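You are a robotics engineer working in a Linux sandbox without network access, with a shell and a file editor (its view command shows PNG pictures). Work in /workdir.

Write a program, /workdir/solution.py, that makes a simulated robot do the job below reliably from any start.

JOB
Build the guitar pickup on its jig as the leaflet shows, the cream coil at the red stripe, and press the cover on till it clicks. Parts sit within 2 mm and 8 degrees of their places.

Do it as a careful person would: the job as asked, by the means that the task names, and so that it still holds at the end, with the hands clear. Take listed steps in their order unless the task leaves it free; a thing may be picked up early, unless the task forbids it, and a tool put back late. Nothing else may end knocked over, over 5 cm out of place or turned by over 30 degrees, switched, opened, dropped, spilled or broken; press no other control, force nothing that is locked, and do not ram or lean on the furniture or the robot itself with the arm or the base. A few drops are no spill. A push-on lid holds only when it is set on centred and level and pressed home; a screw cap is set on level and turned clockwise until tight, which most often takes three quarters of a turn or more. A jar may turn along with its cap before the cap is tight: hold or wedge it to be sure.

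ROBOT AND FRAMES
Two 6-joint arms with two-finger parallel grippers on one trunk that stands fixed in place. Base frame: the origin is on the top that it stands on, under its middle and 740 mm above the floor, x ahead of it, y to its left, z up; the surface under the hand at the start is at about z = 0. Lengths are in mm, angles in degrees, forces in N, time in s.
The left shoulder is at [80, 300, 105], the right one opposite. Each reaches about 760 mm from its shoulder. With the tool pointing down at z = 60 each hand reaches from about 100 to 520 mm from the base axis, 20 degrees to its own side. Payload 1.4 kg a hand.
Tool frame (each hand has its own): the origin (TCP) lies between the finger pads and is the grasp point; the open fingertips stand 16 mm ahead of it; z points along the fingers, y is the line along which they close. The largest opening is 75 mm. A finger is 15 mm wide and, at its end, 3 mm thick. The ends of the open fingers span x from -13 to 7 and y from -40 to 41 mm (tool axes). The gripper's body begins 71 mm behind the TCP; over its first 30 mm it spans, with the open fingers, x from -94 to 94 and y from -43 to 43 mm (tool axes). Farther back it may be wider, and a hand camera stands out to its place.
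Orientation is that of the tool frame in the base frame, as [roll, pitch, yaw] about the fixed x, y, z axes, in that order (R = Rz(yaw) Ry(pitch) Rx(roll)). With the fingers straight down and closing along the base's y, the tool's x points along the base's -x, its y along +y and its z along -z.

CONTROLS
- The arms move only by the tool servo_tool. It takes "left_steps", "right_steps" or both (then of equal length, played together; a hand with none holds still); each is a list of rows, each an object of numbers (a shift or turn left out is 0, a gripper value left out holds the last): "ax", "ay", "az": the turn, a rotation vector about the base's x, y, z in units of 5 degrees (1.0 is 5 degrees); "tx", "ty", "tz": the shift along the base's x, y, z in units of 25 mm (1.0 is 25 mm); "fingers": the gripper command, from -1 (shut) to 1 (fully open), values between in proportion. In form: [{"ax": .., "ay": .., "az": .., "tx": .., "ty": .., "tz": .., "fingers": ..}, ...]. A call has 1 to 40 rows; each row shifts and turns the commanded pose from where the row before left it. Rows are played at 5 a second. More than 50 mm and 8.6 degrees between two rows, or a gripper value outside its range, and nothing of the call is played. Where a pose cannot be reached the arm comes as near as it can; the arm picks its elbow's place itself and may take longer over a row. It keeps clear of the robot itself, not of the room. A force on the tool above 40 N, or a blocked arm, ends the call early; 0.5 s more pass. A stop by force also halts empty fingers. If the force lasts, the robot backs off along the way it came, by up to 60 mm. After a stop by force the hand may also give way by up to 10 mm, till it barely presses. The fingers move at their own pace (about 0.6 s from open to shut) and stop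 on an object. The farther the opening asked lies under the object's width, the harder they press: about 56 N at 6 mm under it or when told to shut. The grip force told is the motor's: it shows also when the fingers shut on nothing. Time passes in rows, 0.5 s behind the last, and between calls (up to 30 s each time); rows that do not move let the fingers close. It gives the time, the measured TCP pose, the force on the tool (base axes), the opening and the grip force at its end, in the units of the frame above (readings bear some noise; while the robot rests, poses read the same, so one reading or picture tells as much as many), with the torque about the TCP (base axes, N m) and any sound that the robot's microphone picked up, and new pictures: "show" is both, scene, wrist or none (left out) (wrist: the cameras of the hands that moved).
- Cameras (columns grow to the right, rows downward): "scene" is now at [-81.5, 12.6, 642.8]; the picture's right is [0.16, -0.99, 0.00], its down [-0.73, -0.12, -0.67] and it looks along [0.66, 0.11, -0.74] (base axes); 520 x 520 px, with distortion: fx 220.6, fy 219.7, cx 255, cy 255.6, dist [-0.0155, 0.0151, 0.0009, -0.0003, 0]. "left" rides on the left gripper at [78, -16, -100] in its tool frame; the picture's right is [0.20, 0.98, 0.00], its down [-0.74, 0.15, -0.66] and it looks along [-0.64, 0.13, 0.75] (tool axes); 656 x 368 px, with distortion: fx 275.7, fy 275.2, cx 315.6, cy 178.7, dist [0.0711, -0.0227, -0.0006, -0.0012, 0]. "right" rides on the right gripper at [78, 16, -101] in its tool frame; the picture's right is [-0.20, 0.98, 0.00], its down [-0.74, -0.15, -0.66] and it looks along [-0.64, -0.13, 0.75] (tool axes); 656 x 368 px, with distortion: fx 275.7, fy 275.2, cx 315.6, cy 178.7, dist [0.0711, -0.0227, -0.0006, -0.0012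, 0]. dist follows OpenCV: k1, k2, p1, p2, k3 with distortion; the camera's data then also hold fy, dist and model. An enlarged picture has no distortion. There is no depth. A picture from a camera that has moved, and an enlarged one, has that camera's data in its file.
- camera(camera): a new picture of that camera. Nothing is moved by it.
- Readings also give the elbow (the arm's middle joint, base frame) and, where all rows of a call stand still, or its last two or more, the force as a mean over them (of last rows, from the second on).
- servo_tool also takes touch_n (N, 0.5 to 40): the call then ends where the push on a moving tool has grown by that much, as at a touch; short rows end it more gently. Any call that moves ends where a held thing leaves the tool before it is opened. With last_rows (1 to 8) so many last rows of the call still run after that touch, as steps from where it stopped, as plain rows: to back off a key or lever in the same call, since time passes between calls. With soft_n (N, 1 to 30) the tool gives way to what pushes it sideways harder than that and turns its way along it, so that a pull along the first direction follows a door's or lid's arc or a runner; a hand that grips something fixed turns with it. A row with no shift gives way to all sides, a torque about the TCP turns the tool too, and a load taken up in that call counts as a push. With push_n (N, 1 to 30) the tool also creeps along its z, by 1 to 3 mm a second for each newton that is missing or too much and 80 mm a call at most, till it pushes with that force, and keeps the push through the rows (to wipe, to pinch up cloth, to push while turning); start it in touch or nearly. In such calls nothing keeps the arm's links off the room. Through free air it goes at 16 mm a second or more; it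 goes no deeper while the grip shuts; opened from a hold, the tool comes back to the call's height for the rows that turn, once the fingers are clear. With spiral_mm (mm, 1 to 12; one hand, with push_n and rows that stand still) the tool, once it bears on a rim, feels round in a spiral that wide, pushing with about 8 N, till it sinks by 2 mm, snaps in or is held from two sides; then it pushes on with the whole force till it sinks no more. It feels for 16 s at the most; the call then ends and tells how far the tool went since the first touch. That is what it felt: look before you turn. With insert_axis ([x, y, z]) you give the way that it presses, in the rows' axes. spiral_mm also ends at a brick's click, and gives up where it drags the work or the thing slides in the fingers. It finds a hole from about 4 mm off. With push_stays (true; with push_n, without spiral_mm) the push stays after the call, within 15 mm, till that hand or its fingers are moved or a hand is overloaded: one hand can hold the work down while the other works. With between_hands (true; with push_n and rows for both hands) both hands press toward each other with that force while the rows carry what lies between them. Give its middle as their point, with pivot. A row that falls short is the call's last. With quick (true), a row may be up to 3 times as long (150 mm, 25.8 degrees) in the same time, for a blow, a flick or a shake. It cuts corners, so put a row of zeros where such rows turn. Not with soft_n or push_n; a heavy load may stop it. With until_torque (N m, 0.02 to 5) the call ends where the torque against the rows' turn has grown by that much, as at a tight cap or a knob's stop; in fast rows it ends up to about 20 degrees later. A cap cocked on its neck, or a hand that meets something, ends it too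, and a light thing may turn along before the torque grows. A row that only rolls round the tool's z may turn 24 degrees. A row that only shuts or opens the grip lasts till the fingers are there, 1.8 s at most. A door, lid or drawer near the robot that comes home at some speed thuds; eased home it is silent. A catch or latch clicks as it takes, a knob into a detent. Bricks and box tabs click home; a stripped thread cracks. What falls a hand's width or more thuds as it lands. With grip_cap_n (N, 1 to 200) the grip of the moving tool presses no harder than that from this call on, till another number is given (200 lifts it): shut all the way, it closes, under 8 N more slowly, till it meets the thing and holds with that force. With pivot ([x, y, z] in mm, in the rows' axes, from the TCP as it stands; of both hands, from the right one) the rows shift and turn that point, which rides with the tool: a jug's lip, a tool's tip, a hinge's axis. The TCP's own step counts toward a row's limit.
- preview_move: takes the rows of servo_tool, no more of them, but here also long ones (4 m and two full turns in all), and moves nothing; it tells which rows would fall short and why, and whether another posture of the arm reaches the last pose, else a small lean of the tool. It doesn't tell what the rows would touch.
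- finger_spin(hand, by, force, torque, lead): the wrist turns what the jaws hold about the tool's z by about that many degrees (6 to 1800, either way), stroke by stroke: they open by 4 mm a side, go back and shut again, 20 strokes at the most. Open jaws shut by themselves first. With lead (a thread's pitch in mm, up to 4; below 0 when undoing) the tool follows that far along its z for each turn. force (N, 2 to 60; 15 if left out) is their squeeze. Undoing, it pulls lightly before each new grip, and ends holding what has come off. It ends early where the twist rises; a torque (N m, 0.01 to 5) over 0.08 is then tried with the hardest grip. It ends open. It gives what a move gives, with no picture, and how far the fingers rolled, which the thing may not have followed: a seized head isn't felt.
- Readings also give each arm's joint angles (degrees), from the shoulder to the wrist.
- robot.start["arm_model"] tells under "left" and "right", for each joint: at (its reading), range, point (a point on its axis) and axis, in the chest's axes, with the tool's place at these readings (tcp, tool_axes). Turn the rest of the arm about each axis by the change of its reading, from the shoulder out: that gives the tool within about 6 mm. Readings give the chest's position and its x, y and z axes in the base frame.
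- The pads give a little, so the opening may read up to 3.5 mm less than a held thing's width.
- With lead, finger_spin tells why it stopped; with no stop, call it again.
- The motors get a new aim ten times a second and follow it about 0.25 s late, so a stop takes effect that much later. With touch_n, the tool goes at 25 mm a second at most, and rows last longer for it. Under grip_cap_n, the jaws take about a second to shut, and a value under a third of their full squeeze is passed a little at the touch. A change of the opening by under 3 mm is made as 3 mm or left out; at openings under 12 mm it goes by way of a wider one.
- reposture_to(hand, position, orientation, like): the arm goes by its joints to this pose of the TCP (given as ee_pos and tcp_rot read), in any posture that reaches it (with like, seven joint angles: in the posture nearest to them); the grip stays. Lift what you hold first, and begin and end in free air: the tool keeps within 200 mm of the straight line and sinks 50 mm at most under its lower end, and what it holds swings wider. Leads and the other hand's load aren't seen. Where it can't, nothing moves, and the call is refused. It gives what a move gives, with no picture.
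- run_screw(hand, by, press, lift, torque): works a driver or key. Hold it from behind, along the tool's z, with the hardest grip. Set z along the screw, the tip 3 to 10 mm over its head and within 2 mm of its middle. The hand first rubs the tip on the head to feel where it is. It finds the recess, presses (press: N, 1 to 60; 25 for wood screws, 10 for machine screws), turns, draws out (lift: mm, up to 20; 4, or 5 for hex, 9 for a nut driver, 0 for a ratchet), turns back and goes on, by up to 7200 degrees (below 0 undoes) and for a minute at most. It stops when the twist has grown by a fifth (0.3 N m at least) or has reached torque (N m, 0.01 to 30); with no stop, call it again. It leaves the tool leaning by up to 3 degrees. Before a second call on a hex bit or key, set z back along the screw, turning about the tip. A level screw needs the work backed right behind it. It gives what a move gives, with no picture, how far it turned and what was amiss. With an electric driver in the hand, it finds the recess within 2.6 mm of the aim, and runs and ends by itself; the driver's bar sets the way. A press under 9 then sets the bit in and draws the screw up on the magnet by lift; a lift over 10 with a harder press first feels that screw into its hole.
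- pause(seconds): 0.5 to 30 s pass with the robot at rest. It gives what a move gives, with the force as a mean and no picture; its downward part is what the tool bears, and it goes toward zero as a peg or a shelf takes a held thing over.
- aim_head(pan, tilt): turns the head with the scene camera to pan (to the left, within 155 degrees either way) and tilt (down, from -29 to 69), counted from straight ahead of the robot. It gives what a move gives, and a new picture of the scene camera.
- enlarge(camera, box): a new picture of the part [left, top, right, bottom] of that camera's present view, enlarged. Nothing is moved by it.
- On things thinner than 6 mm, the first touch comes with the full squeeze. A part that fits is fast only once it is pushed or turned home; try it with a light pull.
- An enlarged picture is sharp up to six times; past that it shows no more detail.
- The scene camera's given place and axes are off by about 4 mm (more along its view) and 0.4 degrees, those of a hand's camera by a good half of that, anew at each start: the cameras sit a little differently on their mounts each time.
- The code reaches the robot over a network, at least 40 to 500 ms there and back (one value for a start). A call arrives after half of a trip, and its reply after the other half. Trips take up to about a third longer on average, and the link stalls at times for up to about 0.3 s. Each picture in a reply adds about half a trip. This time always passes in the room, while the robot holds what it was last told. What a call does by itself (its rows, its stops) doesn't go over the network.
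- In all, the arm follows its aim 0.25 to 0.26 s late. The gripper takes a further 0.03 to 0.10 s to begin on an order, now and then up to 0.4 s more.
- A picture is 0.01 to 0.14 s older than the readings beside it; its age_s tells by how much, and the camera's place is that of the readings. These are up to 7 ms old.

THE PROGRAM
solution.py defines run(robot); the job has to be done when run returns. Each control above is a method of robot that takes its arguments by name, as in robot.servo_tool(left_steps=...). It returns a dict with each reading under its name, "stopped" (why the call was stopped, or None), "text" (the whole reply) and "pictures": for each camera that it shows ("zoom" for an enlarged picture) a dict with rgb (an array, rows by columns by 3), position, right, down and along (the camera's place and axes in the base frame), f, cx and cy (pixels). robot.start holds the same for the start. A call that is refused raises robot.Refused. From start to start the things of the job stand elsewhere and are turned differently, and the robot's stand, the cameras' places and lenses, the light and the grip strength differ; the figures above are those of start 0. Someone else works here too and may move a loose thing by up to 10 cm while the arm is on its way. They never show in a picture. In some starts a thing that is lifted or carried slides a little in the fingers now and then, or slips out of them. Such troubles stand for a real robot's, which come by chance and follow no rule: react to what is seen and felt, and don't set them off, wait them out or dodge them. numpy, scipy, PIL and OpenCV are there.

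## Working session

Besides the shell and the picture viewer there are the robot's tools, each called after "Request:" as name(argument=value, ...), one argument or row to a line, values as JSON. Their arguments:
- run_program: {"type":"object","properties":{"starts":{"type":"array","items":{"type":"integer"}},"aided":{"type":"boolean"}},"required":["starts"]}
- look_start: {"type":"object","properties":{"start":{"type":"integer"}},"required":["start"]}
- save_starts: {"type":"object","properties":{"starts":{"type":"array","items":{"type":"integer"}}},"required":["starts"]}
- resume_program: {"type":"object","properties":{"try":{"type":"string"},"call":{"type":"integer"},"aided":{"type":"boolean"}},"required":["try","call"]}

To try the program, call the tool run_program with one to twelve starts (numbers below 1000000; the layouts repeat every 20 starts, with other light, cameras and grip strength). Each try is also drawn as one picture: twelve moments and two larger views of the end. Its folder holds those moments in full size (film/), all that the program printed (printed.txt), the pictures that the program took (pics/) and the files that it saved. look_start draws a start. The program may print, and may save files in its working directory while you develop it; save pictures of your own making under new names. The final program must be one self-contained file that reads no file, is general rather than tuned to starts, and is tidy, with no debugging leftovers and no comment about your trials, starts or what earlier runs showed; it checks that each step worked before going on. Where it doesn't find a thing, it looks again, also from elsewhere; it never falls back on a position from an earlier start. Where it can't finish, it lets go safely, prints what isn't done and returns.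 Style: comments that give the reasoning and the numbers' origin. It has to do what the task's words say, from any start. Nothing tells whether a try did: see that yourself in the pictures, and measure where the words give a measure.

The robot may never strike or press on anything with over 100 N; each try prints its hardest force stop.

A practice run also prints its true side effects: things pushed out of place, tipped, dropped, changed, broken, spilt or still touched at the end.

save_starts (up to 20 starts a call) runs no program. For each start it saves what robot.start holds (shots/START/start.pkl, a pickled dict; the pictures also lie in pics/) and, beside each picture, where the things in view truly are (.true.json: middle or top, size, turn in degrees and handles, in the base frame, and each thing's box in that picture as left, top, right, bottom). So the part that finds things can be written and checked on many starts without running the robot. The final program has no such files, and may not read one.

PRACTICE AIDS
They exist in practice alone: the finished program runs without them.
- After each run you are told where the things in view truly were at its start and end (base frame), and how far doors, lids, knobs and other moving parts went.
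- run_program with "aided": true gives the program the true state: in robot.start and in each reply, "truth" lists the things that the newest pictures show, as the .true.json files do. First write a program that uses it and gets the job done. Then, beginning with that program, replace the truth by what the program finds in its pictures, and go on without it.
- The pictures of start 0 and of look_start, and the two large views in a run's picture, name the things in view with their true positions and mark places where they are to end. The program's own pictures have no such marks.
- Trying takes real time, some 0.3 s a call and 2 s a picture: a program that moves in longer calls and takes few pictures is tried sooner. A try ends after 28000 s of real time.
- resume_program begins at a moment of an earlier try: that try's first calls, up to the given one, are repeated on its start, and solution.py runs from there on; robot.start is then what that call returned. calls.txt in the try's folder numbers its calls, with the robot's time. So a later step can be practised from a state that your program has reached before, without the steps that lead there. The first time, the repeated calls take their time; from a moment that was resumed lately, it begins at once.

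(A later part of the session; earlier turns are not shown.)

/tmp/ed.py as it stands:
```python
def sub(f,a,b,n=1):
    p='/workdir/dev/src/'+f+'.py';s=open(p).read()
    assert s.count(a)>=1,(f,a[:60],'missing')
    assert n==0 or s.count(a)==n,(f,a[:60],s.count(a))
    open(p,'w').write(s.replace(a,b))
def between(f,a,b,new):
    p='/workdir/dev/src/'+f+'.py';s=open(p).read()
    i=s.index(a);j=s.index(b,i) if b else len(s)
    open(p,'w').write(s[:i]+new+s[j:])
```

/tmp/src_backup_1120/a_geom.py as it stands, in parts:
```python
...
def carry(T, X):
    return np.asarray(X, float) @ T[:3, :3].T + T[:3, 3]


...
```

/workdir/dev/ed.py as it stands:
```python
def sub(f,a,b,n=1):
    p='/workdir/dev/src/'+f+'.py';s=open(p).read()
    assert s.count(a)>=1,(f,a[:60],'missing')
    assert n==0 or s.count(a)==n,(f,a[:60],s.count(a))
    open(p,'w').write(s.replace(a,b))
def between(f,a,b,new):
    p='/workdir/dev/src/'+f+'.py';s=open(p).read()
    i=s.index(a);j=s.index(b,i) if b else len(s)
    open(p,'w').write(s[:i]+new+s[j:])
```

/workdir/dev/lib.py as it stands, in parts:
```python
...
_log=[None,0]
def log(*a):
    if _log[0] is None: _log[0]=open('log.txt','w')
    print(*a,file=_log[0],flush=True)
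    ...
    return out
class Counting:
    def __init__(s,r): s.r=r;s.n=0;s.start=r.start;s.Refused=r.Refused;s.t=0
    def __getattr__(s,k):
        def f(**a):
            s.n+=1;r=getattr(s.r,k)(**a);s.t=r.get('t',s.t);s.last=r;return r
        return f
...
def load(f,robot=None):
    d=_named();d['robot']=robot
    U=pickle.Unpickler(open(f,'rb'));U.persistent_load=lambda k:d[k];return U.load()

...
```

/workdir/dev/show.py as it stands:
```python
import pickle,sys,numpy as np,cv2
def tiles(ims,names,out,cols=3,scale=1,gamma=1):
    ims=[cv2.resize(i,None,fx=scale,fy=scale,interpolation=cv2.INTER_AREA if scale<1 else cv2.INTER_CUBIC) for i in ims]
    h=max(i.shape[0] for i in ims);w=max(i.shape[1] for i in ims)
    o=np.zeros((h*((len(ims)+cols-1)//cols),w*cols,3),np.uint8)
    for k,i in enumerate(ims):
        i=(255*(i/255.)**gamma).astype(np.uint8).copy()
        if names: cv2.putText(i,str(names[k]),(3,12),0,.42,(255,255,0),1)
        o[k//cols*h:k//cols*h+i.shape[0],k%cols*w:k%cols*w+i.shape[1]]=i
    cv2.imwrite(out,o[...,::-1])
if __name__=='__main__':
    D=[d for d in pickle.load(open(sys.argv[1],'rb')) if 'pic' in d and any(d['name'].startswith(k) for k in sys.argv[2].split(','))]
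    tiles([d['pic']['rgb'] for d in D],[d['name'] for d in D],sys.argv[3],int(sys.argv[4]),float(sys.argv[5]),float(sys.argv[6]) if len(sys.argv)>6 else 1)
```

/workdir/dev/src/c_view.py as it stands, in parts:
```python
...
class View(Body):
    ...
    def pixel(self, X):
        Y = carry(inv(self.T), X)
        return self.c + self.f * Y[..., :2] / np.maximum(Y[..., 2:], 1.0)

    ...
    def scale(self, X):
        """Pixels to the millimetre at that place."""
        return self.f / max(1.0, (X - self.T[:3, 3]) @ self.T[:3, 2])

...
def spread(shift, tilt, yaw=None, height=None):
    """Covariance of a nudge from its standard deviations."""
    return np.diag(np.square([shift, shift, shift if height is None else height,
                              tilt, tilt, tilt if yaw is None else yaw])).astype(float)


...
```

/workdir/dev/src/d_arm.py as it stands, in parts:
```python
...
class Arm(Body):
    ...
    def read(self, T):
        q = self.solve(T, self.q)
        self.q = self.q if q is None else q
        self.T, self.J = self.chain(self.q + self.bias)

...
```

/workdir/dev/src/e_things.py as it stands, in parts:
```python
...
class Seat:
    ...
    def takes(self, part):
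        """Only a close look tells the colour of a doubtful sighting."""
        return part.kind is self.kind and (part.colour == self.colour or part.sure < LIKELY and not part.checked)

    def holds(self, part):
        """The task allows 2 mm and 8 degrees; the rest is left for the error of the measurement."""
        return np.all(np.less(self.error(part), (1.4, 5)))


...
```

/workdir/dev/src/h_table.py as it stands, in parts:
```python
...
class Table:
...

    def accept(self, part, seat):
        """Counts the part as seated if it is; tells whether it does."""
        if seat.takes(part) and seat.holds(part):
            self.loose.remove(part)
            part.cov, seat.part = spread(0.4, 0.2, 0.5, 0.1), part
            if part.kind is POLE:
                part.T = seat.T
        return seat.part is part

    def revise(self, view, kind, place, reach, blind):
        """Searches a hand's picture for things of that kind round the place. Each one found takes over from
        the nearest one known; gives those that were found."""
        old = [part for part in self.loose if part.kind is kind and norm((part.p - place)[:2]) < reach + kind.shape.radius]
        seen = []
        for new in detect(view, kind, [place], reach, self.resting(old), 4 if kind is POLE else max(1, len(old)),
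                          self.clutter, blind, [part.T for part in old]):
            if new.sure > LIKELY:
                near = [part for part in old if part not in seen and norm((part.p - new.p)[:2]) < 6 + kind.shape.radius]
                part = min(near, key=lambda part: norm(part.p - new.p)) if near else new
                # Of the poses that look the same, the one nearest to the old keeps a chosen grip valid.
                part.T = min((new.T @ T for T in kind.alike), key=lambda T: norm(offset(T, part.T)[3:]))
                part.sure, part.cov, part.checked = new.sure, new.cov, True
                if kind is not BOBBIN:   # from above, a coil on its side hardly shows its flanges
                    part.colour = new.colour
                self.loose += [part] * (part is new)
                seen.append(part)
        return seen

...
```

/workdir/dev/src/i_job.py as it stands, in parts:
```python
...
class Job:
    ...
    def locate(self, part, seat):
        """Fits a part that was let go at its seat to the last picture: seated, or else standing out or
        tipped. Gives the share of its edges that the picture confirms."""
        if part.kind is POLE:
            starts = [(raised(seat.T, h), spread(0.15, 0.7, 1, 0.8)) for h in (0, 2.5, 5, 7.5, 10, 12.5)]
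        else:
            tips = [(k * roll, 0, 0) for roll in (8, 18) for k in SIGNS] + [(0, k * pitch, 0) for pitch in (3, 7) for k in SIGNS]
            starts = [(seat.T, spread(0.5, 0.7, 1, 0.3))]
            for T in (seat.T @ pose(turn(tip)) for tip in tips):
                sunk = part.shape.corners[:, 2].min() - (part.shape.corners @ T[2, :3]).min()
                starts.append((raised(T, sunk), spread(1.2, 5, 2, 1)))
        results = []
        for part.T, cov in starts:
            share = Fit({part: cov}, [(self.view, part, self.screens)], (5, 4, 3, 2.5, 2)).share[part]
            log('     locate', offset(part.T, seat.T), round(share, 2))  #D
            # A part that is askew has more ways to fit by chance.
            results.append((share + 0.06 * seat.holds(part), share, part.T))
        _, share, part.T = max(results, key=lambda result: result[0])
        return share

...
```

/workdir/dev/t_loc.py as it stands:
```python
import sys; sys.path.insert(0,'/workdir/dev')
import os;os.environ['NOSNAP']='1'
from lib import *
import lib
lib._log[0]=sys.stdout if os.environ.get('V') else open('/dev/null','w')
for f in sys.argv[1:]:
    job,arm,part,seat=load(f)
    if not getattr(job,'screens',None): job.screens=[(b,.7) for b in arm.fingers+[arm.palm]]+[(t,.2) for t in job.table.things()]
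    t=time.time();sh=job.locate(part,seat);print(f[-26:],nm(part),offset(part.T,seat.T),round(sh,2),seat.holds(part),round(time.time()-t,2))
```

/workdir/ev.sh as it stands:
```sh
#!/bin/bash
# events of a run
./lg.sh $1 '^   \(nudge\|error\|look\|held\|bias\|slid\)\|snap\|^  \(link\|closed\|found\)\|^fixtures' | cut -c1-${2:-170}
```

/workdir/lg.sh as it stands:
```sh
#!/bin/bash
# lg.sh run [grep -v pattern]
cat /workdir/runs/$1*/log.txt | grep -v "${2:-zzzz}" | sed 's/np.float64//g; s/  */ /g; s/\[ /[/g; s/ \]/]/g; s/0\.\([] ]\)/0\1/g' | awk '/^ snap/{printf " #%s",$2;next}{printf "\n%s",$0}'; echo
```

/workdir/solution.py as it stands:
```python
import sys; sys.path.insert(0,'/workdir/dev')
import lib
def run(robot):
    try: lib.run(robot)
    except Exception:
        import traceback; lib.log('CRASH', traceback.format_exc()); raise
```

```bash
cd /workdir; python3 - <<'E'
import sys;sys.path.insert(0,'/workdir/dev')
from ed import *
sub('i_job','''            results.append((share + 0.06 * seat.holds(part), share, part.T))''','''            results.append((share + 0.07 * (not results), share, part.T))''')
between('h_table','    def accept(','    def revise(','''    def accept(self, part, seat):
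        """Counts the part as seated if it sits in this seat or in one like it; tells whether it does."""
        for like in self.seats:
            if like.name == seat.name and not like.part and like.takes(part) and like.holds(part):
                self.loose.remove(part)
                part.cov, like.part = spread(0.4, 0.2, 0.5, 0.1), part
                if part.kind is POLE:
                    part.T = like.T
                return True
        return False

''')
E
V=1 python3 dev/t_loc.py runs/025_start3/o/045_placed.pkl; python3 dev/t_map.py 1 3 10 16
```

```text
     locate [ 0.1   0.09  0.02 -0.05 -0.01 -0.33] 0.34
     locate [-0.29  0.03  0.32 -0.   -8.13 -0.08] 0.54
     locate [ 0.27 -0.04  0.35  0.18  4.89 -0.07] 0.49
     locate [  0.14  -0.4    0.47  -0.22 -17.6   -0.05] 0.49
     locate [ 0.64 -0.11  0.78  0.83 15.54  0.09] 0.89
     locate [-0.09  0.12  1.4   2.31 -0.29  0.16] 0.53
     locate [-0.09 -0.11  1.53 -2.3  -0.5  -0.54] 0.46
     locate [-0.37  0.45  3.41  7.01 -0.59  0.73] 0.54
     locate [ 0.21  0.53  3.87 -3.19 12.77 -0.98] 0.84
25_start3/o/045_placed.pkl spacer [ 0.64 -0.11  0.78  0.83 15.54  0.09] 0.89 False 0.14
1 !m0.71/0.00[0,0,0] t0/0 !s0.70/0.00[0,0,0] t0/0 !s0.64/0.00[0,0,0] t0/0 b0.72/0.33 b0.66/1.34 !c0.46/0.00[-5,,2,,4] t15/15 !p0.38/0.24[,45,-70,,-7] t89/0 MISS [('s',-2,-106,9)] | 17
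3 !m0.73/0.00[0,0,0] t0/0 !s0.69/0.00[0,0,0] t0/0 !s0.69/0.00[0,0,0] t0/0 b0.81/1.40 b0.81/0.21 !p0.41/0.06[,,2,-13,,-7] t89/0 MISS [] | 17
10 !m0.72/0.00[0,0,0] t0/0 !s0.70/0.00[0,0,0] t0/0 !s0.69/0.00[0,0,0] t0/0 b0.76/1.24 b0.70/0.11 !p0.56/0.16[-8,,8,11] t0/0 p0.49/1.39 p0.42/0.15 MISS [('s',-3,-102,2)] | 15
16 !m0.70/0.00[0,0,0] t0/0 !s0.70/0.00[,0,-1,,0] t0/0 !s0.69/0.00[0,0,0] t0/0 b0.82/1.33 b0.71/0.20 !c0.63/0.00[-9,12,,3] t19/4 p0.48/0.12 !p0.39/0.27[100,-18,-12] t0/0 !p0.38/0.19[123,-51,-19] t89/0 MISS [('o',77,-94,21)] | 15
```

Request:
run_program(
  starts=[0,2,4,6],
)

```text
start 0: the program did not end by itself; ended at 12358 s after 56248 calls; force stops 0; side effects: none; picture: runs/028_start0/film.png
truly, at the start (base frame, mm): pickup baseplate middle [350.0, 325.0, 29.0], turned -90.0 degrees; bar magnet middle [350.0, 240.0, 23.0], turned -90.0 degrees; maple spacer middle [300.0, 240.0, 23.0], turned -90.0 degrees; maple spacer middle [255.0, 240.0, 23.0], turned -90.0 degrees; cream coil bobbin middle [230.0, 359.0, 18.0], turned -18.0 degrees; black coil bobbin middle [400.0, 349.0, 6.0], turned -90.0 degrees; gold pole piece middle [397.0, -208.0, 9.0], turned -20.0 degrees; open pickup cover middle [374.0, -106.0, 22.0], turned -91.0 degrees; blue mini plug middle [374.0, -288.0, 5.0], turned 90.0 degrees; blue mini plug middle [374.0, -322.0, 5.0], turned 90.0 degrees; blue mini plug middle [374.0, -252.0, 5.0], turned 90.0 degrees; blue harness lead middle [449.0, -270.0, 2.0]; blue mini plug middle [374.0, -358.0, 5.0], turned 90.0 degrees; blue harness lead middle [449.0, -340.0, 2.0]; coil parts board middle [305.0, 285.0, 14.0], turned -90.0 degrees; blue mini plug middle [374.0, -392.0, 5.0], turned 90.0 degrees
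truly, at the end (base frame, mm): pickup baseplate middle [300.0, 80.0, 33.0], turned 90.0 degrees; bar magnet middle [300.0, 81.0, 36.0], turned -90.0 degrees; cream coil bobbin middle [291.0, 81.0, 45.0], turned -90.0 degrees; black coil bobbin middle [309.0, 81.0, 45.0], turned -90.0 degrees; open pickup cover middle [374.0, -106.0, 22.0], turned -91.0 degrees; red mini plug middle [374.0, 552.0, 5.0], turned 90.0 degrees; red mini plug middle [374.0, 518.0, 5.0], turned 90.0 degrees; red mini plug middle [374.0, 588.0, 5.0], turned 90.0 degrees; red mini plug middle [374.0, 482.0, 5.0], turned 90.0 degrees; yellow mini plug middle [374.0, 622.0, 5.0], turned 90.0 degrees; red harness lead middle [449.0, 570.0, 2.0]; red harness lead middle [449.0, 500.0, 2.0]; red mini plug middle [374.0, 448.0, 5.0], turned 90.0 degrees; yellow harness lead middle [449.0, 640.0, 2.0]; red mini plug middle [374.0, 412.0, 5.0], turned 90.0 degrees; red harness lead middle [449.0, 430.0, 2.0]

start 2: the program ran to its end; ended at 511 s after 530 calls; force stops 0; side effects: none; picture: runs/028_start2/film.png
truly, at the start (base frame, mm): pickup baseplate middle [304.0, 320.0, 29.0], turned -93.0 degrees; bar magnet middle [299.0, 235.0, 23.0], turned -93.0 degrees; maple spacer middle [249.0, 238.0, 23.0], turned -93.0 degrees; maple spacer middle [204.0, 241.0, 23.0], turned -93.0 degrees; cream coil bobbin middle [234.0, 338.0, 18.0], turned -55.0 degrees; black coil bobbin middle [154.0, 326.0, 9.0], turned -97.0 degrees; open pickup cover middle [354.0, -143.0, 19.0], turned 148.0 degrees; blue harness lead middle [399.0, -270.0, 2.0]; blue harness lead middle [399.0, -340.0, 2.0]; blue mini plug middle [324.0, -288.0, 5.0], turned 90.0 degrees; blue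 mini plug middle [324.0, -322.0, 5.0], turned 90.0 degrees; blue mini plug middle [324.0, -252.0, 5.0], turned 90.0 degrees; blue mini plug middle [324.0, -358.0, 5.0], turned 90.0 degrees; blue harness lead middle [399.0, -410.0, 2.0]; blue mini plug middle [324.0, -392.0, 5.0], turned 90.0 degrees; coil parts board middle [257.0, 283.0, 14.0], turned -93.0 degrees
truly, at the end (base frame, mm): pickup baseplate middle [250.0, 80.0, 33.0], turned 90.0 degrees; maple spacer middle [265.0, 81.0, 36.0], turned -90.0 degrees; cream coil bobbin middle [242.0, 80.0, 45.0], turned -90.0 degrees; black coil bobbin middle [154.0, 326.0, 9.0], turned -97.0 degrees; silver pole piece middle [332.0, -25.0, 9.0], turned -169.0 degrees; open pickup cover middle [354.0, -143.0, 19.0], turned 148.0 degrees; yellow scrap tray middle [215.0, -432.0, 13.0], turned -90.0 degrees; red mini plug middle [324.0, 588.0, 5.0], turned 90.0 degrees; red mini plug middle [324.0, 552.0, 5.0], turned 90.0 degrees; yellow mini plug middle [324.0, 622.0, 5.0], turned 90.0 degrees; red mini plug middle [324.0, 518.0, 5.0], turned 90.0 degrees; yellow mini plug middle [324.0, 658.0, 5.0], turned 90.0 degrees; red mini plug middle [324.0, 482.0, 5.0], turned 90.0 degrees; red mini plug middle [324.0, 448.0, 5.0], turned 90.0 degrees; blue mini plug middle [324.0, -428.0, 5.0], turned 90.0 degrees; red mini plug middle [324.0, 412.0, 5.0], turned 90.0 degrees
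Stopped: no black coil is to be found.
Not done: black coil, silver pole, silver pole, silver pole, silver pole, silver pole, silver pole, gold pole, gold pole, gold pole, gold pole, gold pole, gold pole, cover

start 4: the program ran to its end; ended at 1900 s after 1350 calls; force stops 0; side effects: none; picture: runs/028_start4/film.png
truly, at the start (base frame, mm): pickup baseplate middle [348.0, 284.0, 29.0], turned -86.0 degrees; bar magnet middle [354.0, 200.0, 23.0], turned -86.0 degrees; maple spacer middle [304.0, 196.0, 23.0], turned -86.0 degrees; maple spacer middle [260.0, 193.0, 23.0], turned -86.0 degrees; cream coil bobbin middle [276.0, 127.0, 6.0], turned -162.0 degrees; black coil bobbin middle [268.0, 311.0, 18.0], turned -11.0 degrees; gold pole piece middle [391.0, -72.0, 9.0], turned -12.0 degrees; gold pole piece middle [386.0, -160.0, 21.0], turned 60.0 degrees; gold pole piece middle [387.0, -129.0, 21.0], turned 100.0 degrees; open pickup cover middle [387.0, -230.0, 22.0], turned -147.0 degrees; blue mini plug middle [374.0, -302.0, 5.0], turned 90.0 degrees; blue mini plug middle [374.0, -338.0, 5.0], turned 90.0 degrees; red mini plug middle [374.0, 362.0, 5.0], turned 90.0 degrees; blue harness lead middle [449.0, -320.0, 2.0]; blue mini plug middle [374.0, -372.0, 5.0], turned 90.0 degrees; coil parts board middle [306.0, 241.0, 14.0], turned -86.0 degrees
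truly, at the end (base frame, mm): pickup baseplate middle [300.0, 30.0, 33.0], turned -91.0 degrees; bar magnet middle [300.0, 30.0, 36.0], turned -91.0 degrees; cream coil bobbin middle [291.0, 31.0, 45.0], turned -91.0 degrees; black coil bobbin middle [309.0, 30.0, 45.0], turned -90.0 degrees; gold pole piece middle [391.0, -72.0, 9.0], turned -12.0 degrees; gold pole piece middle [386.0, -160.0, 21.0], turned 60.0 degrees; gold pole piece middle [387.0, -129.0, 21.0], turned 100.0 degrees; open pickup cover middle [387.0, -230.0, 22.0], turned -147.0 degrees; yellow scrap tray middle [265.0, -482.0, 13.0], turned -90.0 degrees; blue mini plug middle [374.0, -478.0, 5.0], turned 90.0 degrees; red mini plug middle [374.0, 502.0, 5.0], turned 90.0 degrees; red mini plug middle [374.0, 538.0, 5.0], turned 90.0 degrees; red mini plug middle [374.0, 468.0, 5.0], turned 90.0 degrees; blue mini plug middle [374.0, -442.0, 5.0], turned 90.0 degrees; yellow mini plug middle [374.0, 572.0, 5.0], turned 90.0 degrees; red mini plug middle [374.0, 432.0, 5.0], turned 90.0 degrees
Stopped: the silver pole does not go into its place.
Not done: silver pole, silver pole, gold pole, gold pole, gold pole, gold pole, gold pole, gold pole, cover

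start 6: the program ran to its end; ended at 727 s after 526 calls; force stops 0; side effects: none; picture: runs/028_start6/film.png
truly, at the start (base frame, mm): pickup baseplate middle [350.0, 125.0, 29.0], turned -90.0 degrees; bar magnet middle [350.0, 40.0, 23.0], turned -90.0 degrees; maple spacer middle [300.0, 40.0, 23.0], turned -90.0 degrees; maple spacer middle [255.0, 40.0, 23.0], turned -90.0 degrees; cream coil bobbin middle [204.0, 115.0, 6.0], turned -72.0 degrees; black coil bobbin middle [297.0, 125.0, 18.0], turned -90.0 degrees; silver pole piece middle [397.0, -365.0, 9.0], turned 5.0 degrees; silver pole piece middle [394.0, -233.0, 9.0], turned -163.0 degrees; silver pole piece middle [378.0, -264.0, 21.0], turned -61.0 degrees; silver pole piece middle [364.0, -220.0, 2.0], turned 0.0 degrees; gold pole piece middle [322.0, -424.0, 9.0], turned 62.0 degrees; gold pole piece middle [345.0, -381.0, 21.0], turned -141.0 degrees; open pickup cover middle [334.0, -314.0, 22.0], turned 76.0 degrees; red mini plug middle [374.0, 282.0, 5.0], turned 90.0 degrees; red mini plug middle [374.0, 318.0, 5.0], turned 90.0 degrees; red mini plug middle [374.0, 248.0, 5.0], turned 90.0 degrees
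truly, at the end (base frame, mm): pickup baseplate middle [300.0, -120.0, 33.0], turned -90.0 degrees; cream coil bobbin middle [291.0, -119.0, 45.0], turned -90.0 degrees; black coil bobbin middle [309.0, -120.0, 45.0], turned -90.0 degrees; silver pole piece middle [402.0, -245.0, 2.0], turned -16.0 degrees; open pickup cover middle [334.0, -315.0, 22.0], turned 76.0 degrees; blue mini plug middle [374.0, -452.0, 5.0], turned 90.0 degrees; blue mini plug middle [374.0, -488.0, 5.0], turned 90.0 degrees; blue harness lead middle [449.0, -470.0, 2.0]; blue mini plug middle [374.0, -522.0, 5.0], turned 90.0 degrees; pole piece board middle [305.0, -325.0, 10.0], turned -90.0 degrees; blue harness lead middle [449.0, -540.0, 2.0]; blue mini plug middle [374.0, -558.0, 5.0], turned 90.0 degrees; blue mini plug middle [374.0, -592.0, 5.0], turned 90.0 degrees; blue harness lead middle [449.0, -610.0, 2.0]; blue mini plug middle [374.0, -628.0, 5.0], turned 90.0 degrees; yellow mini plug middle [374.0, 458.0, 5.0], turned 90.0 degrees
Stopped: the silver pole does not go into its place.
Not done: silver pole, gold pole, gold pole, gold pole, gold pole, gold pole, gold pole, cover
```

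```bash
cd /workdir; du -sh runs/028*; ./ev.sh 028_start0 150 | head -60 | tail -45; tail -3 runs/028_start0/calls.txt; cut -d' ' -f4 runs/028_start0/calls.txt | sort | uniq -c
```

```text
234M	runs/028_start0
235M	runs/028_start2
489M	runs/028_start4
364M	runs/028_start6
 PLACED [-0.22 0.23 -0.04 0.03 0.12 -0.1] 0.72 False
== 1 magnet try 0 call 35 t 61.2 cpu 18
grip magnet [349.19 243.27 22.91] [0 0 1.] True left cost 0.0 12.3 19.3 tool [1. 0 0 0 -0 -1.]
 locate [0.1 0.24 -0.06 0.04 0.14 -0.4] 0.83
 locate [-0.15 0.78 1.36 -0.29 -5.06 -0.08] 0.66
 locate [-0.05 0.28 0.7 -1.12 1.69 -0.6] 0.84
 locate [-0.08 1.25 2.2 0.13 -9.23 -0.15] 0.7
 locate [-0.25 0.34 1.16 -1.15 20.25 -0.87] 0.49
 locate [-0.02 0.18 0.86 2.13 0.97 -0.08] 0.73
 locate [-0.08 0.41 0.99 -1.02 0.94 -0.57] 0.84
 locate [-0.26 0.12 2.69 5.94 0.95 0.39] 0.6
 locate [-0.58 -0.09 3.9 -9.44 -0.73 -2.14] 0.73
 PLACED [0.1 0.24 -0.06 0.04 0.14 -0.4] 0.83 False
== 2 spacer try 0 call 60 t 93.9 cpu 19
grip spacer [299.2 243.02 22.92] [0 0 1.] True left cost 0.0 4.0 11.0 tool [1. 0 0 0 -0 -1.]
 locate [0.03 0.09 -0.01 -0.08 0.13 0.17] 0.83
 locate [-0.25 -0.02 0.24 -1.08 -6.76 0.16] 0.54
 locate [0.03 0.11 0.22 -0.55 1.7 0.29] 0.82
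 locate [0.73 0.44 0.48 0.32 -14.01 1.7] 0.55
 locate [0.12 0.15 0.28 -0.47 8.38 -0.35] 0.55
 locate [0.02 -0.09 1.52 0.7 -0.57 0.5] 0.77
 locate [-0.08 0.03 1.49 -3.09 0.62 0.01] 0.86
 locate [-0.05 0.43 3.53 6.96 -2.2 0.54] 0.67
 locate [-0.24 -0.25 3.47 -8.4 -0.24 -0.52] 0.82
 PLACED [0.03 0.09 -0.01 -0.08 0.13 0.17] 0.83 False
== 3 spacer try 0 call 84 t 124.6 cpu 21
grip spacer [254.2 242.87 22.92] [0 0 1.] True left cost 0.0 4.0 11.0 tool [1. 0 0 0 -0 -1.]
 locate [0.12 0.22 -0.02 -0.12 0.02 0.19] 0.92
 locate [0.2 -0 0.29 -1.55 -2.76 0.04] 0.9
 locate [0.03 0.31 0.24 -0.3 1.39 0.13] 0.89
 locate [0.88 0.26 0.55 -0.76 -16.53 0.23] 0.84
 locate [-0.52 0.07 0.58 -1.7 11.47 -0.22] 0.74
 locate [-0 -0.11 1.42 0.59 -1.11 0.26] 0.81
 locate [-0.05 0.38 1.42 -2.01 -0.5 -0.08] 0.89
 locate [0.02 0.08 3.2 5.12 -6.4 0.56] 0.84
 locate [-0.29 0.41 3.29 -5.35 -1.01 -0.53] 0.84
 PLACED [0.12 0.22 -0.02 -0.12 0.02 0.19] 0.92 False
== 4 cream coil try 0 call 110 t 159.7 cpu 23
grip bobbin [228.7 361.56 17.51] [-0 -0 1.] True left cost 0.0 66.7 73.7 tool [-0.95 0.3 -0 0 0 -1.]
 locate [-0.72 0.23 0.54 -0.1 -0.25 0.21] 0.9
 locate [-0.06 0.34 0.21 0.7 -3.74 0.65] 0.62
 locate [-0.31 0.22 0.44 -0.35 7.12 0.02] 0.35
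 locate [0.63 0.18 1.43 -0.4 -16.31 0.07] 0.4
 locate [-0.4 0.05 1.73 -0.71 20.52 -0.31] 0.3
 locate [0.04 0.38 0.65 1.86 -3.39 0.22] 0.4
56246 12357.7 s preview_move
56247 12357.9 s preview_move
56248 12358.1 s preview_move
      4 aim_head
    194 enlarge
  55829 preview_move
    221 servo_tool
```

```bash
cd /workdir; python3 - <<'E'
s=open('dev/lib.py').read()
s=s.replace("def __init__(s,r): s.r=r;s.n=0;","def __init__(s,r): s.t0=time.time();s.r=r;s.n=0;")
s=s.replace("            s.n+=1;r=getattr","            if s.n>1800 or time.time()-s.t0>LIMIT: raise Watchdog('WATCHDOG %d calls %d s'%(s.n,time.time()-s.t0))\n            s.n+=1;r=getattr")
s=s.replace("class Counting:","LIMIT=1300\nclass Watchdog(BaseException): pass\nclass Counting:")
open('dev/lib.py','w').write(s)
E
cat > dev/dev_solution.py <<'E'
import sys, signal; sys.path.insert(0,'/workdir/dev')
import lib
def run(robot):
    def bark(*a): raise lib.Watchdog('ALARM')
    try: signal.signal(signal.SIGALRM, bark); signal.alarm(lib.LIMIT+120)
    except Exception as e: lib.log('no alarm', e)
    try: lib.run(robot)
    except lib.Watchdog as w:
        import traceback; lib.log('WATCHDOG', w, traceback.format_exc()[-900:])
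    except Exception:
        import traceback; lib.log('CRASH', traceback.format_exc()); raise
E
cp dev/dev_solution.py solution.py
sed -i 's/\^fixtures/^fixtures\\|^ *locate/' ev.sh; cat ev.sh
for s in 0 2 4 6; do ls -la --time-style=+%H:%M runs/028_start$s/log.txt runs/028_start$s/s0_0.pkl | awk '{printf "%s ",$6}'; echo; done
./ev.sh 028_start0 150 | tail -12;  ./ev.sh 028_start2 130 | tail -22; cut -d' ' -f4 runs/028_start2/calls.txt | sort | uniq -c
```

```text
#!/bin/bash
# events of a run
./lg.sh $1 '^   \(nudge\|error\|look\|held\|bias\|slid\)\|snap\|^  \(link\|closed\|found\)\|^fixtures\|^ *locate' | cut -c1-${2:-170}
12:31 11:17 
11:25 11:17 
11:51 11:17 
11:29 11:17 
grip pole [305.32 -212.62 21.] [0 0 1.] True right cost 0.0 4.76 11.76 tool [-0.26 0.97 -0 0 0 -1.]
 revised True [-0.15 -0.19 0.01 0.01 0.04 0.56] [('silver', (0.68), np.float32(0.13))]
 PLACED [-0.04 -0.04 0.28 0.13 -0.11 0] 0.62 False
== 11 silver pole try 0 call 400 t 535.3 cpu 62
MAP co 0.88 pog0.79 pog0.78 pog0.77 pog0.75 pog0.73 pog0.71 pos0.39 pos0.38 pos0.37
MAP co 0.88 pos0.82 pos0.79 pog0.79 pog0.79 pog0.76 pog0.75 pog0.73 pog0.71 pos0.57 pos0.39 pos0.38
grip pole [49.55 -6.91 2.38] [-0 1. -0] True right cost 3.9 4.76 11.76 tool [0.31 0.95 -0 -0.48 0.15 -0.87]
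 revised False [0 0 0 0 0 0] [('silver', (0.48), np.float32(0.09))]
== 11 silver pole try 1 call 455 t 586.2 cpu 89
grip pole [352.35 555.59 9.] [0 -0 1.] True left cost 0.0 4.76 11.76 tool [-0.71 0.71 -0 0 -0 -1.]
 revised False [0 0 0 0 0 0] []
== 11 silver pole try 2 call 6631 t 2381.1 cpu 1157
== 2 spacer try 0 call 67 t 114.9 cpu 20
grip spacer [251.64 234.31 22.92] [0 0 1.] True left cost 0.0 4.0 11.0 tool [1. -0.06 0 0 -0 -1.]
 PLACED [-0.01 0.21 -0.03 -0.11 0.06 0.67] 0.88 False
== 3 spacer try 0 call 91 t 152.5 cpu 22
grip spacer [206.55 236.86 22.92] [0 0 1.] True left cost 0.0 4.0 11.0 tool [1. -0.06 0 0 -0 -1.]
 PLACED [0.08 0.1 -0.01 -0.1 0.01 0.35] 0.92 False
== 4 cream coil try 0 call 122 t 200.0 cpu 24
grip bobbin [236.14 333.85 18.6] [-0.03 -0.04 1.] True left cost 0.0 66.7 73.7 tool [-0.55 0.83 -0.03 0.04 -0 -1.]
 PLACED [-0.68 -0.18 0.51 -0.13 -0.36 0.07] 0.9 False
== 5 black coil try 0 call 150 t 248.4 cpu 27
grip bobbin [156.2 322.46 8.63] [0 1. 0] False left cost 5.7 11.04 18.04 tool [-0.99 0.12 -0 -0.06 -0.5 -0.87]
TROUBLE the hand does not come over the part call 417
== 5 black coil try 1 call 417 t 372.2 cpu 38
FIXTURE MOVED [-2.27 -0.26 0 0 -0 -0.01]
MAP bob0.62 co 0.81 pog0.82 pog0.80 pog0.80 pog0.79 pos0.75 pog0.71 pog0.68 pos0.61 pos0.57 pos0.54 pos0.53 pos0.53 pos0.51 pos0.5
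grip bobbin [155.9 322.16 8.68] [-0 1. 0] True left cost 2.6 66.7 73.7 tool [0.12 0.99 -0 -0.5 0.06 -0.87]
 revised False [0 0 0 0 0 0] []
== 5 black coil try 2 call 437 t 392.2 cpu 44
MAP co 0.82 pog0.82 pog0.80 pog0.80 pog0.79 pos0.75 pog0.70 pog0.68 pos0.61 pos0.55 pos0.55 pos0.53 pos0.51 pos0.51 pos0.50
MAP boc0.51 boc0.45 co 0.81 pog0.82 pog0.81 pog0.80 pog0.79 pos0.74 pog0.70 pog0.68 pos0.60 pos0.59 pos0.56 pos0.56 pos0.53 pos0.5
FOLDED 0.3
END ['black coil', 'silver pole', 'silver pole', 'silver pole', 'silver pole', 'silver pole', 'silver pole', 'gold pole', 'gold po
      4 aim_head
    154 enlarge
    258 preview_move
    114 servo_tool
```

```bash
cd /workdir; ./ev.sh 028_start4 140 | awk '/^== 6/,0' | head -70; cut -d' ' -f4 runs/028_start4/calls.txt | sort | uniq -c
```

```text
== 6 silver pole try 0 call 175 t 268.4 cpu 28
grip pole [229.61 -88.49 21.] [-0 0 1.] True left cost 0.0 4.76 11.76 tool [0.97 -0.26 -0 -0 0 -1.]
 revised True [0.06 -0.03 -0 0.01 -0.02 0.08] [('silver', (0.5), np.float32(0.11))]
 PLACED [0.05 0.06 0.17 -0.16 0.18 -0] 0.55 False
== 7 silver pole try 0 call 205 t 308.8 cpu 33
grip pole [352.21 -117.19 21.] [-0 0 1.] True right cost 0.0 4.76 11.76 tool [-0.5 0.87 0 -0 0 -1.]
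 revised True [-0.01 0.19 -0.01 0.05 -0.04 -0.31] [('silver', (0.67), np.float32(0.13))]
 PLACED [0.06 0.03 -0.17 -0.07 0.22 -0] 0.9 False
== 8 silver pole try 0 call 231 t 354.1 cpu 38
grip pole [290.12 -283.72 9.] [0 0 1.] True right cost 0.0 4.76 11.76 tool [0 1. 0 0 0 -1.]
 revised True [0.23 -0.01 -0.01 -0.01 -0.01 -0.03] [('silver', (0.61), np.float32(0.12))]
 PLACED [0.01 0.08 -0.18 -0.28 0.05 -0] 0.69 False
== 9 silver pole try 0 call 269 t 411.9 cpu 42
grip pole [332.49 -235.12 21.] [-0 0 1.] True right cost 0.0 4.76 11.76 tool [-0.26 0.97 0 -0 0 -1.]
 revised True [0.08 0.05 0 -0.01 -0.01 0.13] [('silver', (0.77), np.float32(0.13))]
 PLACED [-0.01 0.01 0.13 -0.05 -0.01 0] 0.63 False
== 10 silver pole try 0 call 298 t 453.1 cpu 46
grip pole [364.75 -70.23 2.38] [-0 1. -0] True left cost 3.9 4.76 11.76 tool [1. -0.01 -0 -0 -0.5 -0.87]
 revised True [1.03 -0.82 0.01 -0.03 -0 -0.19] [('gold', (0.66), np.float32(0.96)), ('silver', (0.46), np.float32(0.1))]
 PLACED [0 0 0 0 0 0] 0.0 False
TROUBLE the part is not to be seen in its place call 330
== 10 silver pole try 1 call 330 t 512.6 cpu 52
MAP co 0.80 pog0.78 pog0.77 pog0.76 pog0.75 pog0.69 pog0.63 pos0.46 pos0.45 pog0.38 pos0.37
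grip pole [248.43 -262.19 21.] [-0 0 1.] True right cost 0.0 4.76 11.76 tool [-0.26 0.97 0 -0 0 -1.]
 revised True [0.03 -0.23 0.02 -0.03 0.02 0.12] [('silver', (0.72), np.float32(0.13))]
NOT IN
NOT IN
NOT IN
TROUBLE the part does not go in call 423
== 10 silver pole try 2 call 423 t 630.4 cpu 63
ASIDE [230 30 9.3] [0 0 1.]
MAP co 0.80 pog0.78 pog0.77 pog0.76 pog0.74 pos0.71 pog0.68 pog0.63 pos0.45 pog0.38 pos0.36
grip pole [231.03 29.78 9.] [-0 0 1.] True left cost 0.0 4.76 11.76 tool [0.97 0.26 0 0 0 -1.]
 revised True [-0.2 -0.19 0 0.03 -0.02 -0.17] [('silver', (0.59), np.float32(0.09))]
NOT IN
NOT IN
NOT IN
TROUBLE the part does not go in call 512
== 10 silver pole try 3 call 512 t 748.7 cpu 76
ASIDE [230 30 9.3] [0 0 1.]
MAP co 0.80 pog0.78 pog0.77 pog0.76 pog0.75 pos0.72 pog0.69 pog0.63 pos0.45 pos0.38 pos0.36
grip pole [230.61 30.65 9.] [0 0 1.] True left cost 0.0 4.76 11.76 tool [0.97 0.26 0 0 -0 -1.]
 revised True [-0.28 -0.47 0 0.02 -0 -0.2] [('silver', (0.62), np.float32(0.09))]
NOT IN
NOT IN
NOT IN
TROUBLE the part does not go in call 595
== 10 silver pole try 4 call 595 t 860.0 cpu 88
ASIDE [230 30 9.3] [0 0 1.]
MAP co 0.80 pog0.77 pog0.77 pog0.76 pog0.75 pog0.69 pos0.68 pog0.63 pos0.45 pos0.38 pog0.38
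grip pole [230 30.01 9.] [0 0 1.] True left cost 0.0 4.76 11.76 tool [0.97 0.26 0 0 -0 -1.]
 revised True [-0.21 -0.34 0 0.01 0 -0.26] [('silver', (0.6), np.float32(0.09))]
NOT IN
NOT IN
NOT IN
TROUBLE the part does not go in call 702
== 10 silver pole try 5 call 702 t 994.2 cpu 103
ASIDE [230 30 9.3] [0 0 1.]
MAP co 0.80 pog0.78 pog0.77 pog0.76 pog0.74 pos0.70 pog0.69 pog0.63 pos0.45 pos0.38 pos0.36
grip pole [230.34 31.03 9.] [0 0 1.] True left cost 0.0 4.76 11.76 tool [0.97 0.26 0 0 -0 -1.]
 revised True [-0.24 -0.51 -0 0.02 0.01 0.01] [('silver', (0.62), np.float32(0.09))]
NOT IN
NOT IN
NOT IN
TROUBLE the part does not go in call 783
== 10 silver pole try 6 call 783 t 1106.8 cpu 116
ASIDE [230 30 9.3] [0 0 1.]
MAP co 0.80 pog0.77 pog0.77 pog0.76 pog0.75 pog0.69 pos0.69 pog0.64 pos0.47 pos0.40 pos0.38
grip pole [229.66 31.64 9.] [-0 0 1.] True left cost 0.0 4.76 11.76 tool [0.97 0.26 0 0 0 -1.]
 revised True [-0.24 -0.47 -0 -0 0.02 0.01] [('silver', (0.61), np.float32(0.1))]
     13 aim_head
    556 enlarge
      5 preview_move
    776 servo_tool
```

```bash
cd /workdir; ./ev.sh 028_start6 140 | awk '/^== 6/,0' | head -48; ./ev.sh 028_start0 140 | awk '/^== 6/,/^== 11/' | grep -v '^=='
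```

```text
== 6 silver pole try 0 call 211 t 270.0 cpu 32
grip pole [220.43 -259.82 21.01] [-0 -0 1.] True right cost 0.0 4.76 11.76 tool [-0.26 0.97 0 -0 -0 -1.]
 revised True [0.07 0.08 0.02 -0.03 0.02 0.2] [('silver', (0.72), np.float32(0.07))]
TROUBLE a finger has met something call 226
== 6 silver pole try 1 call 226 t 291.8 cpu 34
MAP co 0.84 pog0.80 pos0.67 pog0.65 pog0.63 pos0.61 pog0.58 pos0.58 pos0.57 pos0.54 pog0.53 pog0.52 pos0.51 pos0.45 pos0.42
grip pole [220.55 -259.74 21.01] [-0 -0 1.] True right cost 0.0 4.76 11.76 tool [0.26 0.97 -0 -0 -0 -1.]
 revised True [-0.08 -0.12 0.01 0.08 -0.15 -0.56] [('silver', (0.71), np.float32(0.06))]
 PLACED [-0.03 0.04 0.09 -0.16 -0.07 0] 0.61 False
== 7 silver pole try 0 call 279 t 354.7 cpu 43
grip pole [393.63 -233.1 8.82] [-0.06 0.44 0.89] True right cost 0.5 4.76 11.76 tool [-0.14 0.99 0 0.56 0.08 -0.82]
 revised True [7.13 2.39 -6.42 -26.15 -60.41 -9.7] [('silver', (0.66), np.float32(0.0))]
REPLAN
== 7 silver pole try 1 call 282 t 359.5 cpu 44
grip pole [377.55 -263.68 21.01] [-0 0 1.] True right cost 0.0 4.76 11.76 tool [-0 1. -0 -0 0 -1.]
 revised True [-0.45 0.01 -0 -0.06 -0.01 -0.17] [('silver', (0.59), np.float32(0.08))]
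 PLACED [0.01 -0.03 -0.05 0.1 0.06 -0] 0.52 False
== 8 silver pole try 0 call 310 t 394.6 cpu 48
grip pole [308.71 -399.62 21.] [-0 -0 1.] True right cost 0.0 4.76 11.76 tool [0.26 0.97 -0 -0 -0 -1.]
 revised True [-0.06 -0 0 0 0 0.24] [('gold', (0.7), np.float32(1.05)), ('silver', (0.63), np.float32(0.09))]
 PLACED [0 0 0.05 0 -0 0] 0.52 False
== 9 silver pole try 0 call 330 t 426.1 cpu 52
grip pole [395.82 -364.11 9.] [0 0 1.] True right cost 0.0 4.76 11.76 tool [-0 1. -0 0 0 -1.]
 revised True [0.45 -0.17 -0 -0.08 0.02 0.34] [('silver', (0.58), np.float32(0.09))]
 PLACED [0.01 -0.04 -0.02 0.13 0.07 0] 0.58 False
== 10 silver pole try 0 call 358 t 461.5 cpu 56
grip pole [361.82 -219.66 2.38] [-0 1. -0] True left cost 3.2 4.76 11.76 tool [1. -0.01 0 -0.01 -0.57 -0.82]
FOLDED 0.3
 revised False [0 0 0 0 0 0] [('silver', (0.58), np.float32(0.06))]
== 10 silver pole try 1 call 362 t 477.7 cpu 59
grip pole [353.75 -200.27 2.39] [-0 1. 0] True left cost 3.5 4.76 11.76 tool [0.51 0.86 0 0.55 -0.33 -0.77]
 revised False [0 0 0 0 0 0] [('silver', (0.56), np.float32(0.11))]
== 10 silver pole try 2 call 365 t 486.5 cpu 63
grip pole [362.73 -220.52 2.39] [-0 1. 0] True left cost 3.2 4.76 11.76 tool [1. -0.02 -0 -0.01 -0.57 -0.82]
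 revised True [-0.21 -0.27 -0.01 0.01 0 2.18] [('silver', (0.65), np.float32(0.11)), ('silver', (0.56), np.float32(0.05))]
 SLID
 PLACED [0 -0.05 0.2 0.15 0.01 -0] 0.75 False
== 11 silver pole try 0 call 400 t 534.3 cpu 68
grip pole [345. -216.12 2.38] [-0 1. -0] True right cost 2.9 4.76 11.76 tool [-0.81 0.58 0 -0.29 -0.41 -0.87]
 revised False [0 0 0 0 0 0] [('gold', (0.54), np.float32(1.47))]
== 11 silver pole try 1 call 405 t 554.0 cpu 73
grip pole [400.77 -230.71 2.4] [0.26 0.97 -0] False right cost 0.0 4.76 11.76 tool [0.3 0.95 -0 0 -0 -1.]
 revised True [-0.69 -13.06 -0.02 -0 0 84.41] [('silver', (0.46), np.float32(0.0))]
REPLAN
== 11 silver pole try 2 call 409 t 560.9 cpu 75
grip pole [400.08 -243.76 2.38] [0.26 0.97 0] False right cost 1.8 4.76 8.76 tool [-0.92 0.39 0 -0 -0 -1.]
 revised False [0 0 0 0 0 0] []
== 11 silver pole try 3 call 415 t 567.4 cpu 76
grip pole [309.33 -36.9 21.] [-0 -0 1.] True left cost 0.0 4.76 11.76 tool [1. -0 -0 -0 -0 -1.]
 revised True [-0.02 -0.06 -0.01 -0.04 0.01 0.07] [('silver', (0.8), np.float32(0.12))]
 PLACED [-0.05 -0.07 0.04 0.25 -0.13 0] 0.59 False
grip pole [212.93 -169.16 9.] [0 0 1.] True left cost 0.0 4.76 11.76 tool [0 -1. -0 0 0 -1.]
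 revised True [-0.38 -0.19 -0 -0.02 0.04 0.09] [('silver', (0.58), np.float32(0.1)), ('silver', (0.55), np.float32(0.11))]
 PLACED [0 -0.01 0.09 0.05 0.03 -0] 0.57 False
grip pole [208.59 -193.5 8.99] [-0 0 1.] True right cost 0.0 4.76 11.76 tool [-0.26 0.97 0 -0 0 -1.]
 revised True [0.59 0.25 0.01 0.02 -0.02 0.3] [('silver', (0.58), np.float32(0.1))]
TROUBLE a finger has met something call 288
MAP co 0.88 pog0.78 pog0.78 pog0.76 pog0.75 pog0.73 pog0.71 pos0.59 pos0.57 pos0.53 pos0.39 pos0.38 pos0.37
grip pole [209.18 -193.07 9.01] [-0 -0 1.] True right cost 0.5 4.76 11.76 tool [-0.71 0.71 0 0.09 0.09 -0.99]
 revised True [-0.01 -0.14 -0.01 0.31 -0.23 -0.41] [('silver', (0.58), np.float32(0.11))]
 PLACED [0.07 0.01 0.05 -0.06 0.22 -0] 0.85 False
grip pole [231.3 -88.93 21.] [0 0 1.] True left cost 0.0 4.76 11.76 tool [0.97 -0.26 0 0 0 -1.]
 revised True [-0.26 -0.28 0.01 -0.02 0.02 0.25] [('gold', (0.78), np.float32(1.04)), ('silver', (0.63), np.float32(0.17))]
 PLACED [0.03 0.04 0.08 -0.12 0.08 -0] 0.57 False
grip pole [305.32 -212.62 21.] [0 0 1.] True right cost 0.0 4.76 11.76 tool [-0.26 0.97 -0 0 0 -1.]
 revised True [-0.15 -0.19 0.01 0.01 0.04 0.56] [('silver', (0.68), np.float32(0.13))]
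 PLACED [-0.04 -0.04 0.28 0.13 -0.11 0] 0.62 False
```

```bash
cd /workdir; for s in 0 4 6; do ./lg.sh 028_start$s | awk '/^== 6/,0' | grep -B1 "PLACED" | grep -o '#[0-9]*$' | tr '\n' ' '; echo; done
```

```text
#89 #112 #141 #154 #167 
#87 #100 #116 #130 #145 #462 
#103 #120 #131 #146 #167 
```

```bash
cd /workdir; rm -f /tmp/a.png; python3 - <<'E'
import sys; sys.path.insert(0,'/workdir/dev')
import os;os.environ['NOSNAP']='1'
from lib import *
import lib
lib._log[0]=open('/dev/null','w')
ims=[];names=[]
for s in (0,4,6):
  for f in sorted(glob.glob(f'runs/028_start{s}/o/*placed.pkl')):
    job,arm,part,seat=load(f)
    if part.kind is POLE:
        v=job.view;c=v.pixel(carry(seat.T,[0,0,8]));r=int(18*v.scale(seat.T[:3,3]))
        im=cv2.getRectSubPix(v.rgb,(2*r,2*r),tuple(c.tolist()));ims.append(cv2.resize(im,(220,220),interpolation=cv2.INTER_CUBIC));names.append('%d/%s'%(s,f[-14:-11]))
tiles(ims,names,'/tmp/a.png',6,1,.75)
E
```

```text
(no output)
```

View /tmp/a.png

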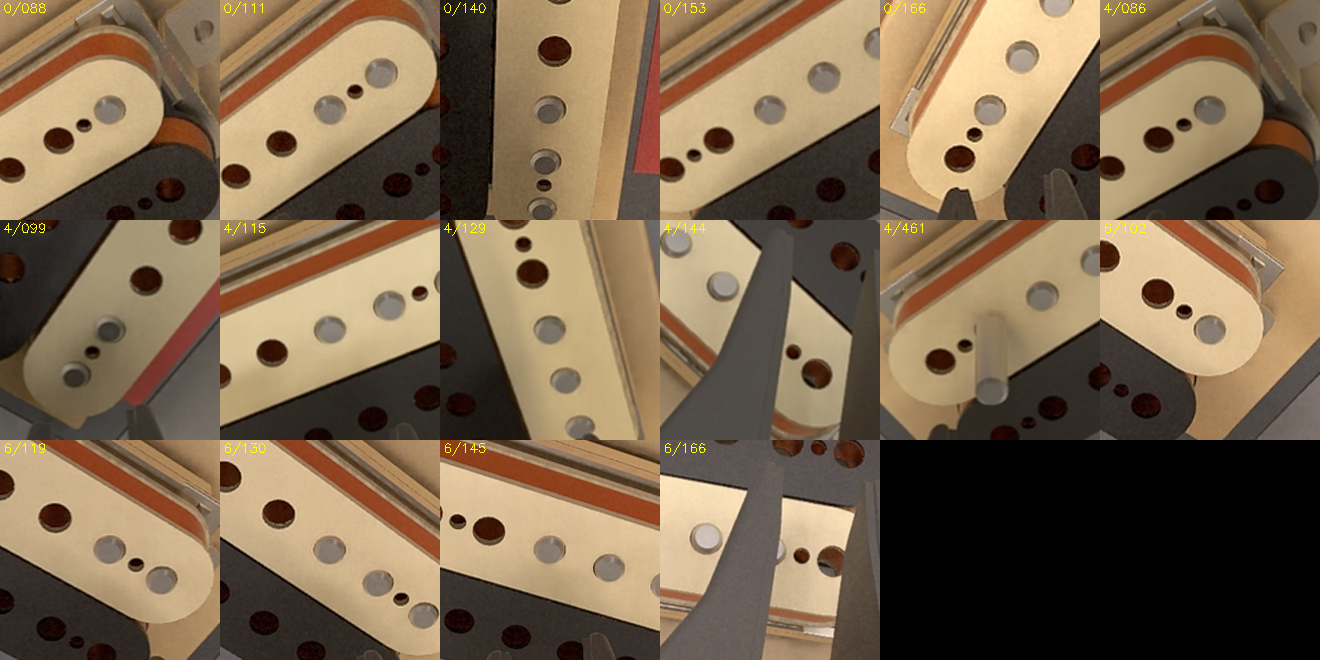

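```bash
cd /workdir; ./lg.sh 028_start6 | awk '/^== 6 silver pole try 0/,/^== 6 silver pole try 1/' | cut -c1-150 | tail -18;  ./lg.sh 028_start0 | awk '/^== 8 silver pole try 0/,/^== 8 silver pole try 1/' | cut -c1-150 | tail -18
```

```text
 revised True [0.07 0.08 0.02 -0.03 0.02 0.2] [('silver', (0.72), np.float32(0.07))] #84
 error [-17.17 -4.17 -0.87 3.52 0.52] h 54.4 miss 19.64
 nudge [0 11.71 0 0.21 0 0] got [-0.61 12.22 -0.05 0.28 -0.16 -0.4]
 error [0.15 1.82 0.16 -1.15 0.73] h 22.4 miss 2.07
 nudge [0 3.15 0 -1.13 -0.54 0] got [-0.02 3.28 0.07 -1.24 -0.39 -0.02]
 error [-0.08 0.56 -0.28 -1.01 0.74] h 13.2 miss 0.72
 look 280 dbias [-0.04 0.16 0.06 -0.23 0.06 0.1] jig 0.71/52 pole_board 0.85/194 pole 0.83/71 sd [0.12 0.12 0.18] #85
 error [-0.42 0.39 -0.22 -0.75 0.79] h 12.6 miss 0.75
 nudge [0 4.05 0 -1.28 0 0] got [0.02 4.17 -0.03 -1.35 -0.01 -0.09]
 nudge [0 0.37 0 -0.12 0 -0] got [-0.14 0.98 0.06 0.06 -0.09 -0.04]
 nudge [0 -0.57 0 0.18 0 0] got [-0.01 -0.89 0 0.58 -0 -0.01]
 nudge [0 0.4 0 -0.13 0 0] got [0.15 1.02 -0.03 0.11 0.11 0.05]
 nudge [0 -0.45 0 0.14 0 0] got [-0.23 -1.32 0.01 0.1 -0.1 -0.13]
 nudge [0 0.75 0 -0.24 0 0] got [0.05 0.8 -0.06 -0.15 0 0.06]
 look 280 dbias [0.03 0.06 -0.02 -0.03 0.04 0.02] jig 0.70/33 pole_board 0.84/137 pole 0.87/70 sd [0.14 0.13 0.2] #86
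 error [2.97 1.33 -0.02 -1.67 0.81] h 0.1 miss 1.17
TROUBLE a finger has met something call 226
== 6 silver pole try 1 call 226 t 291.8 cpu 34
 error [0.04 -0.16 -0.38 0.13 -0.02] h 12.8 miss 0.19
 look 280 dbias [-0.66 0.22 0.22 -0.24 -0.39 0.17] pole_board 0.83/119 pole 0.79/71 sd [0.29 0.22 0.37] #116
 error [-0.04 1.15 -0.9 0.06 0.85] h 11.4 miss 1.34
 nudge [0 -0.68 0 0.25 0 0] got [0.12 -1.59 0.1 0.12 0.02 0.08]
 error [-1.05 0.09 -1.14 0.48 0.81] h 15.7 miss 1.24
 look 280 dbias [-0.09 0.01 0.02 -0.13 0.01 -0.01] pole_board 0.85/144 pole 0.79/71 sd [0.28 0.21 0.38] #117
 error [-1.6 0.31 -1.25 0.56 0.93] h 15.8 miss 1.87
 nudge [0 0.8 0 -0.01 -0.33 0] got [0.1 0.95 0.06 -0.02 -0.31 -0.01]
 error [0.67 0.14 -1.3 0.05 0.82] h 12.9 miss 0.86
 look 280 dbias [-0.05 -0 0.07 -0.08 -0.08 -0.1] pole_board 0.86/136 pole 0.79/71 sd [0.31 0.23 0.41] #118
 error [0.68 -0.02 -1.5 0.07 0.78] h 12.7 miss 0.85
 nudge [0 3.72 0 -1.35 0 0] got [0.06 4.05 -0.1 -1.1 0.02 0.05]
 nudge [0 0.28 0 -0.1 0 0] got [0.09 0.92 0.17 -0.14 0.07 0.08]
 nudge [0 -0.78 0 0.28 0 0] got [-0.06 -0.78 -0.05 0.42 0 -0.06]
 look 280 dbias [-0.05 -0.04 0.13 -0.21 -0.12 -0.1] pole_board 0.85/94 pole 0.83/71 sd [0.36 0.26 0.45] #119
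 error [3.23 1.4 -1.26 -0.22 0.74] h -0.2 miss 1.26
TROUBLE a finger has met something call 288
== 8 silver pole try 1 call 288 t 388.4 cpu 43
```

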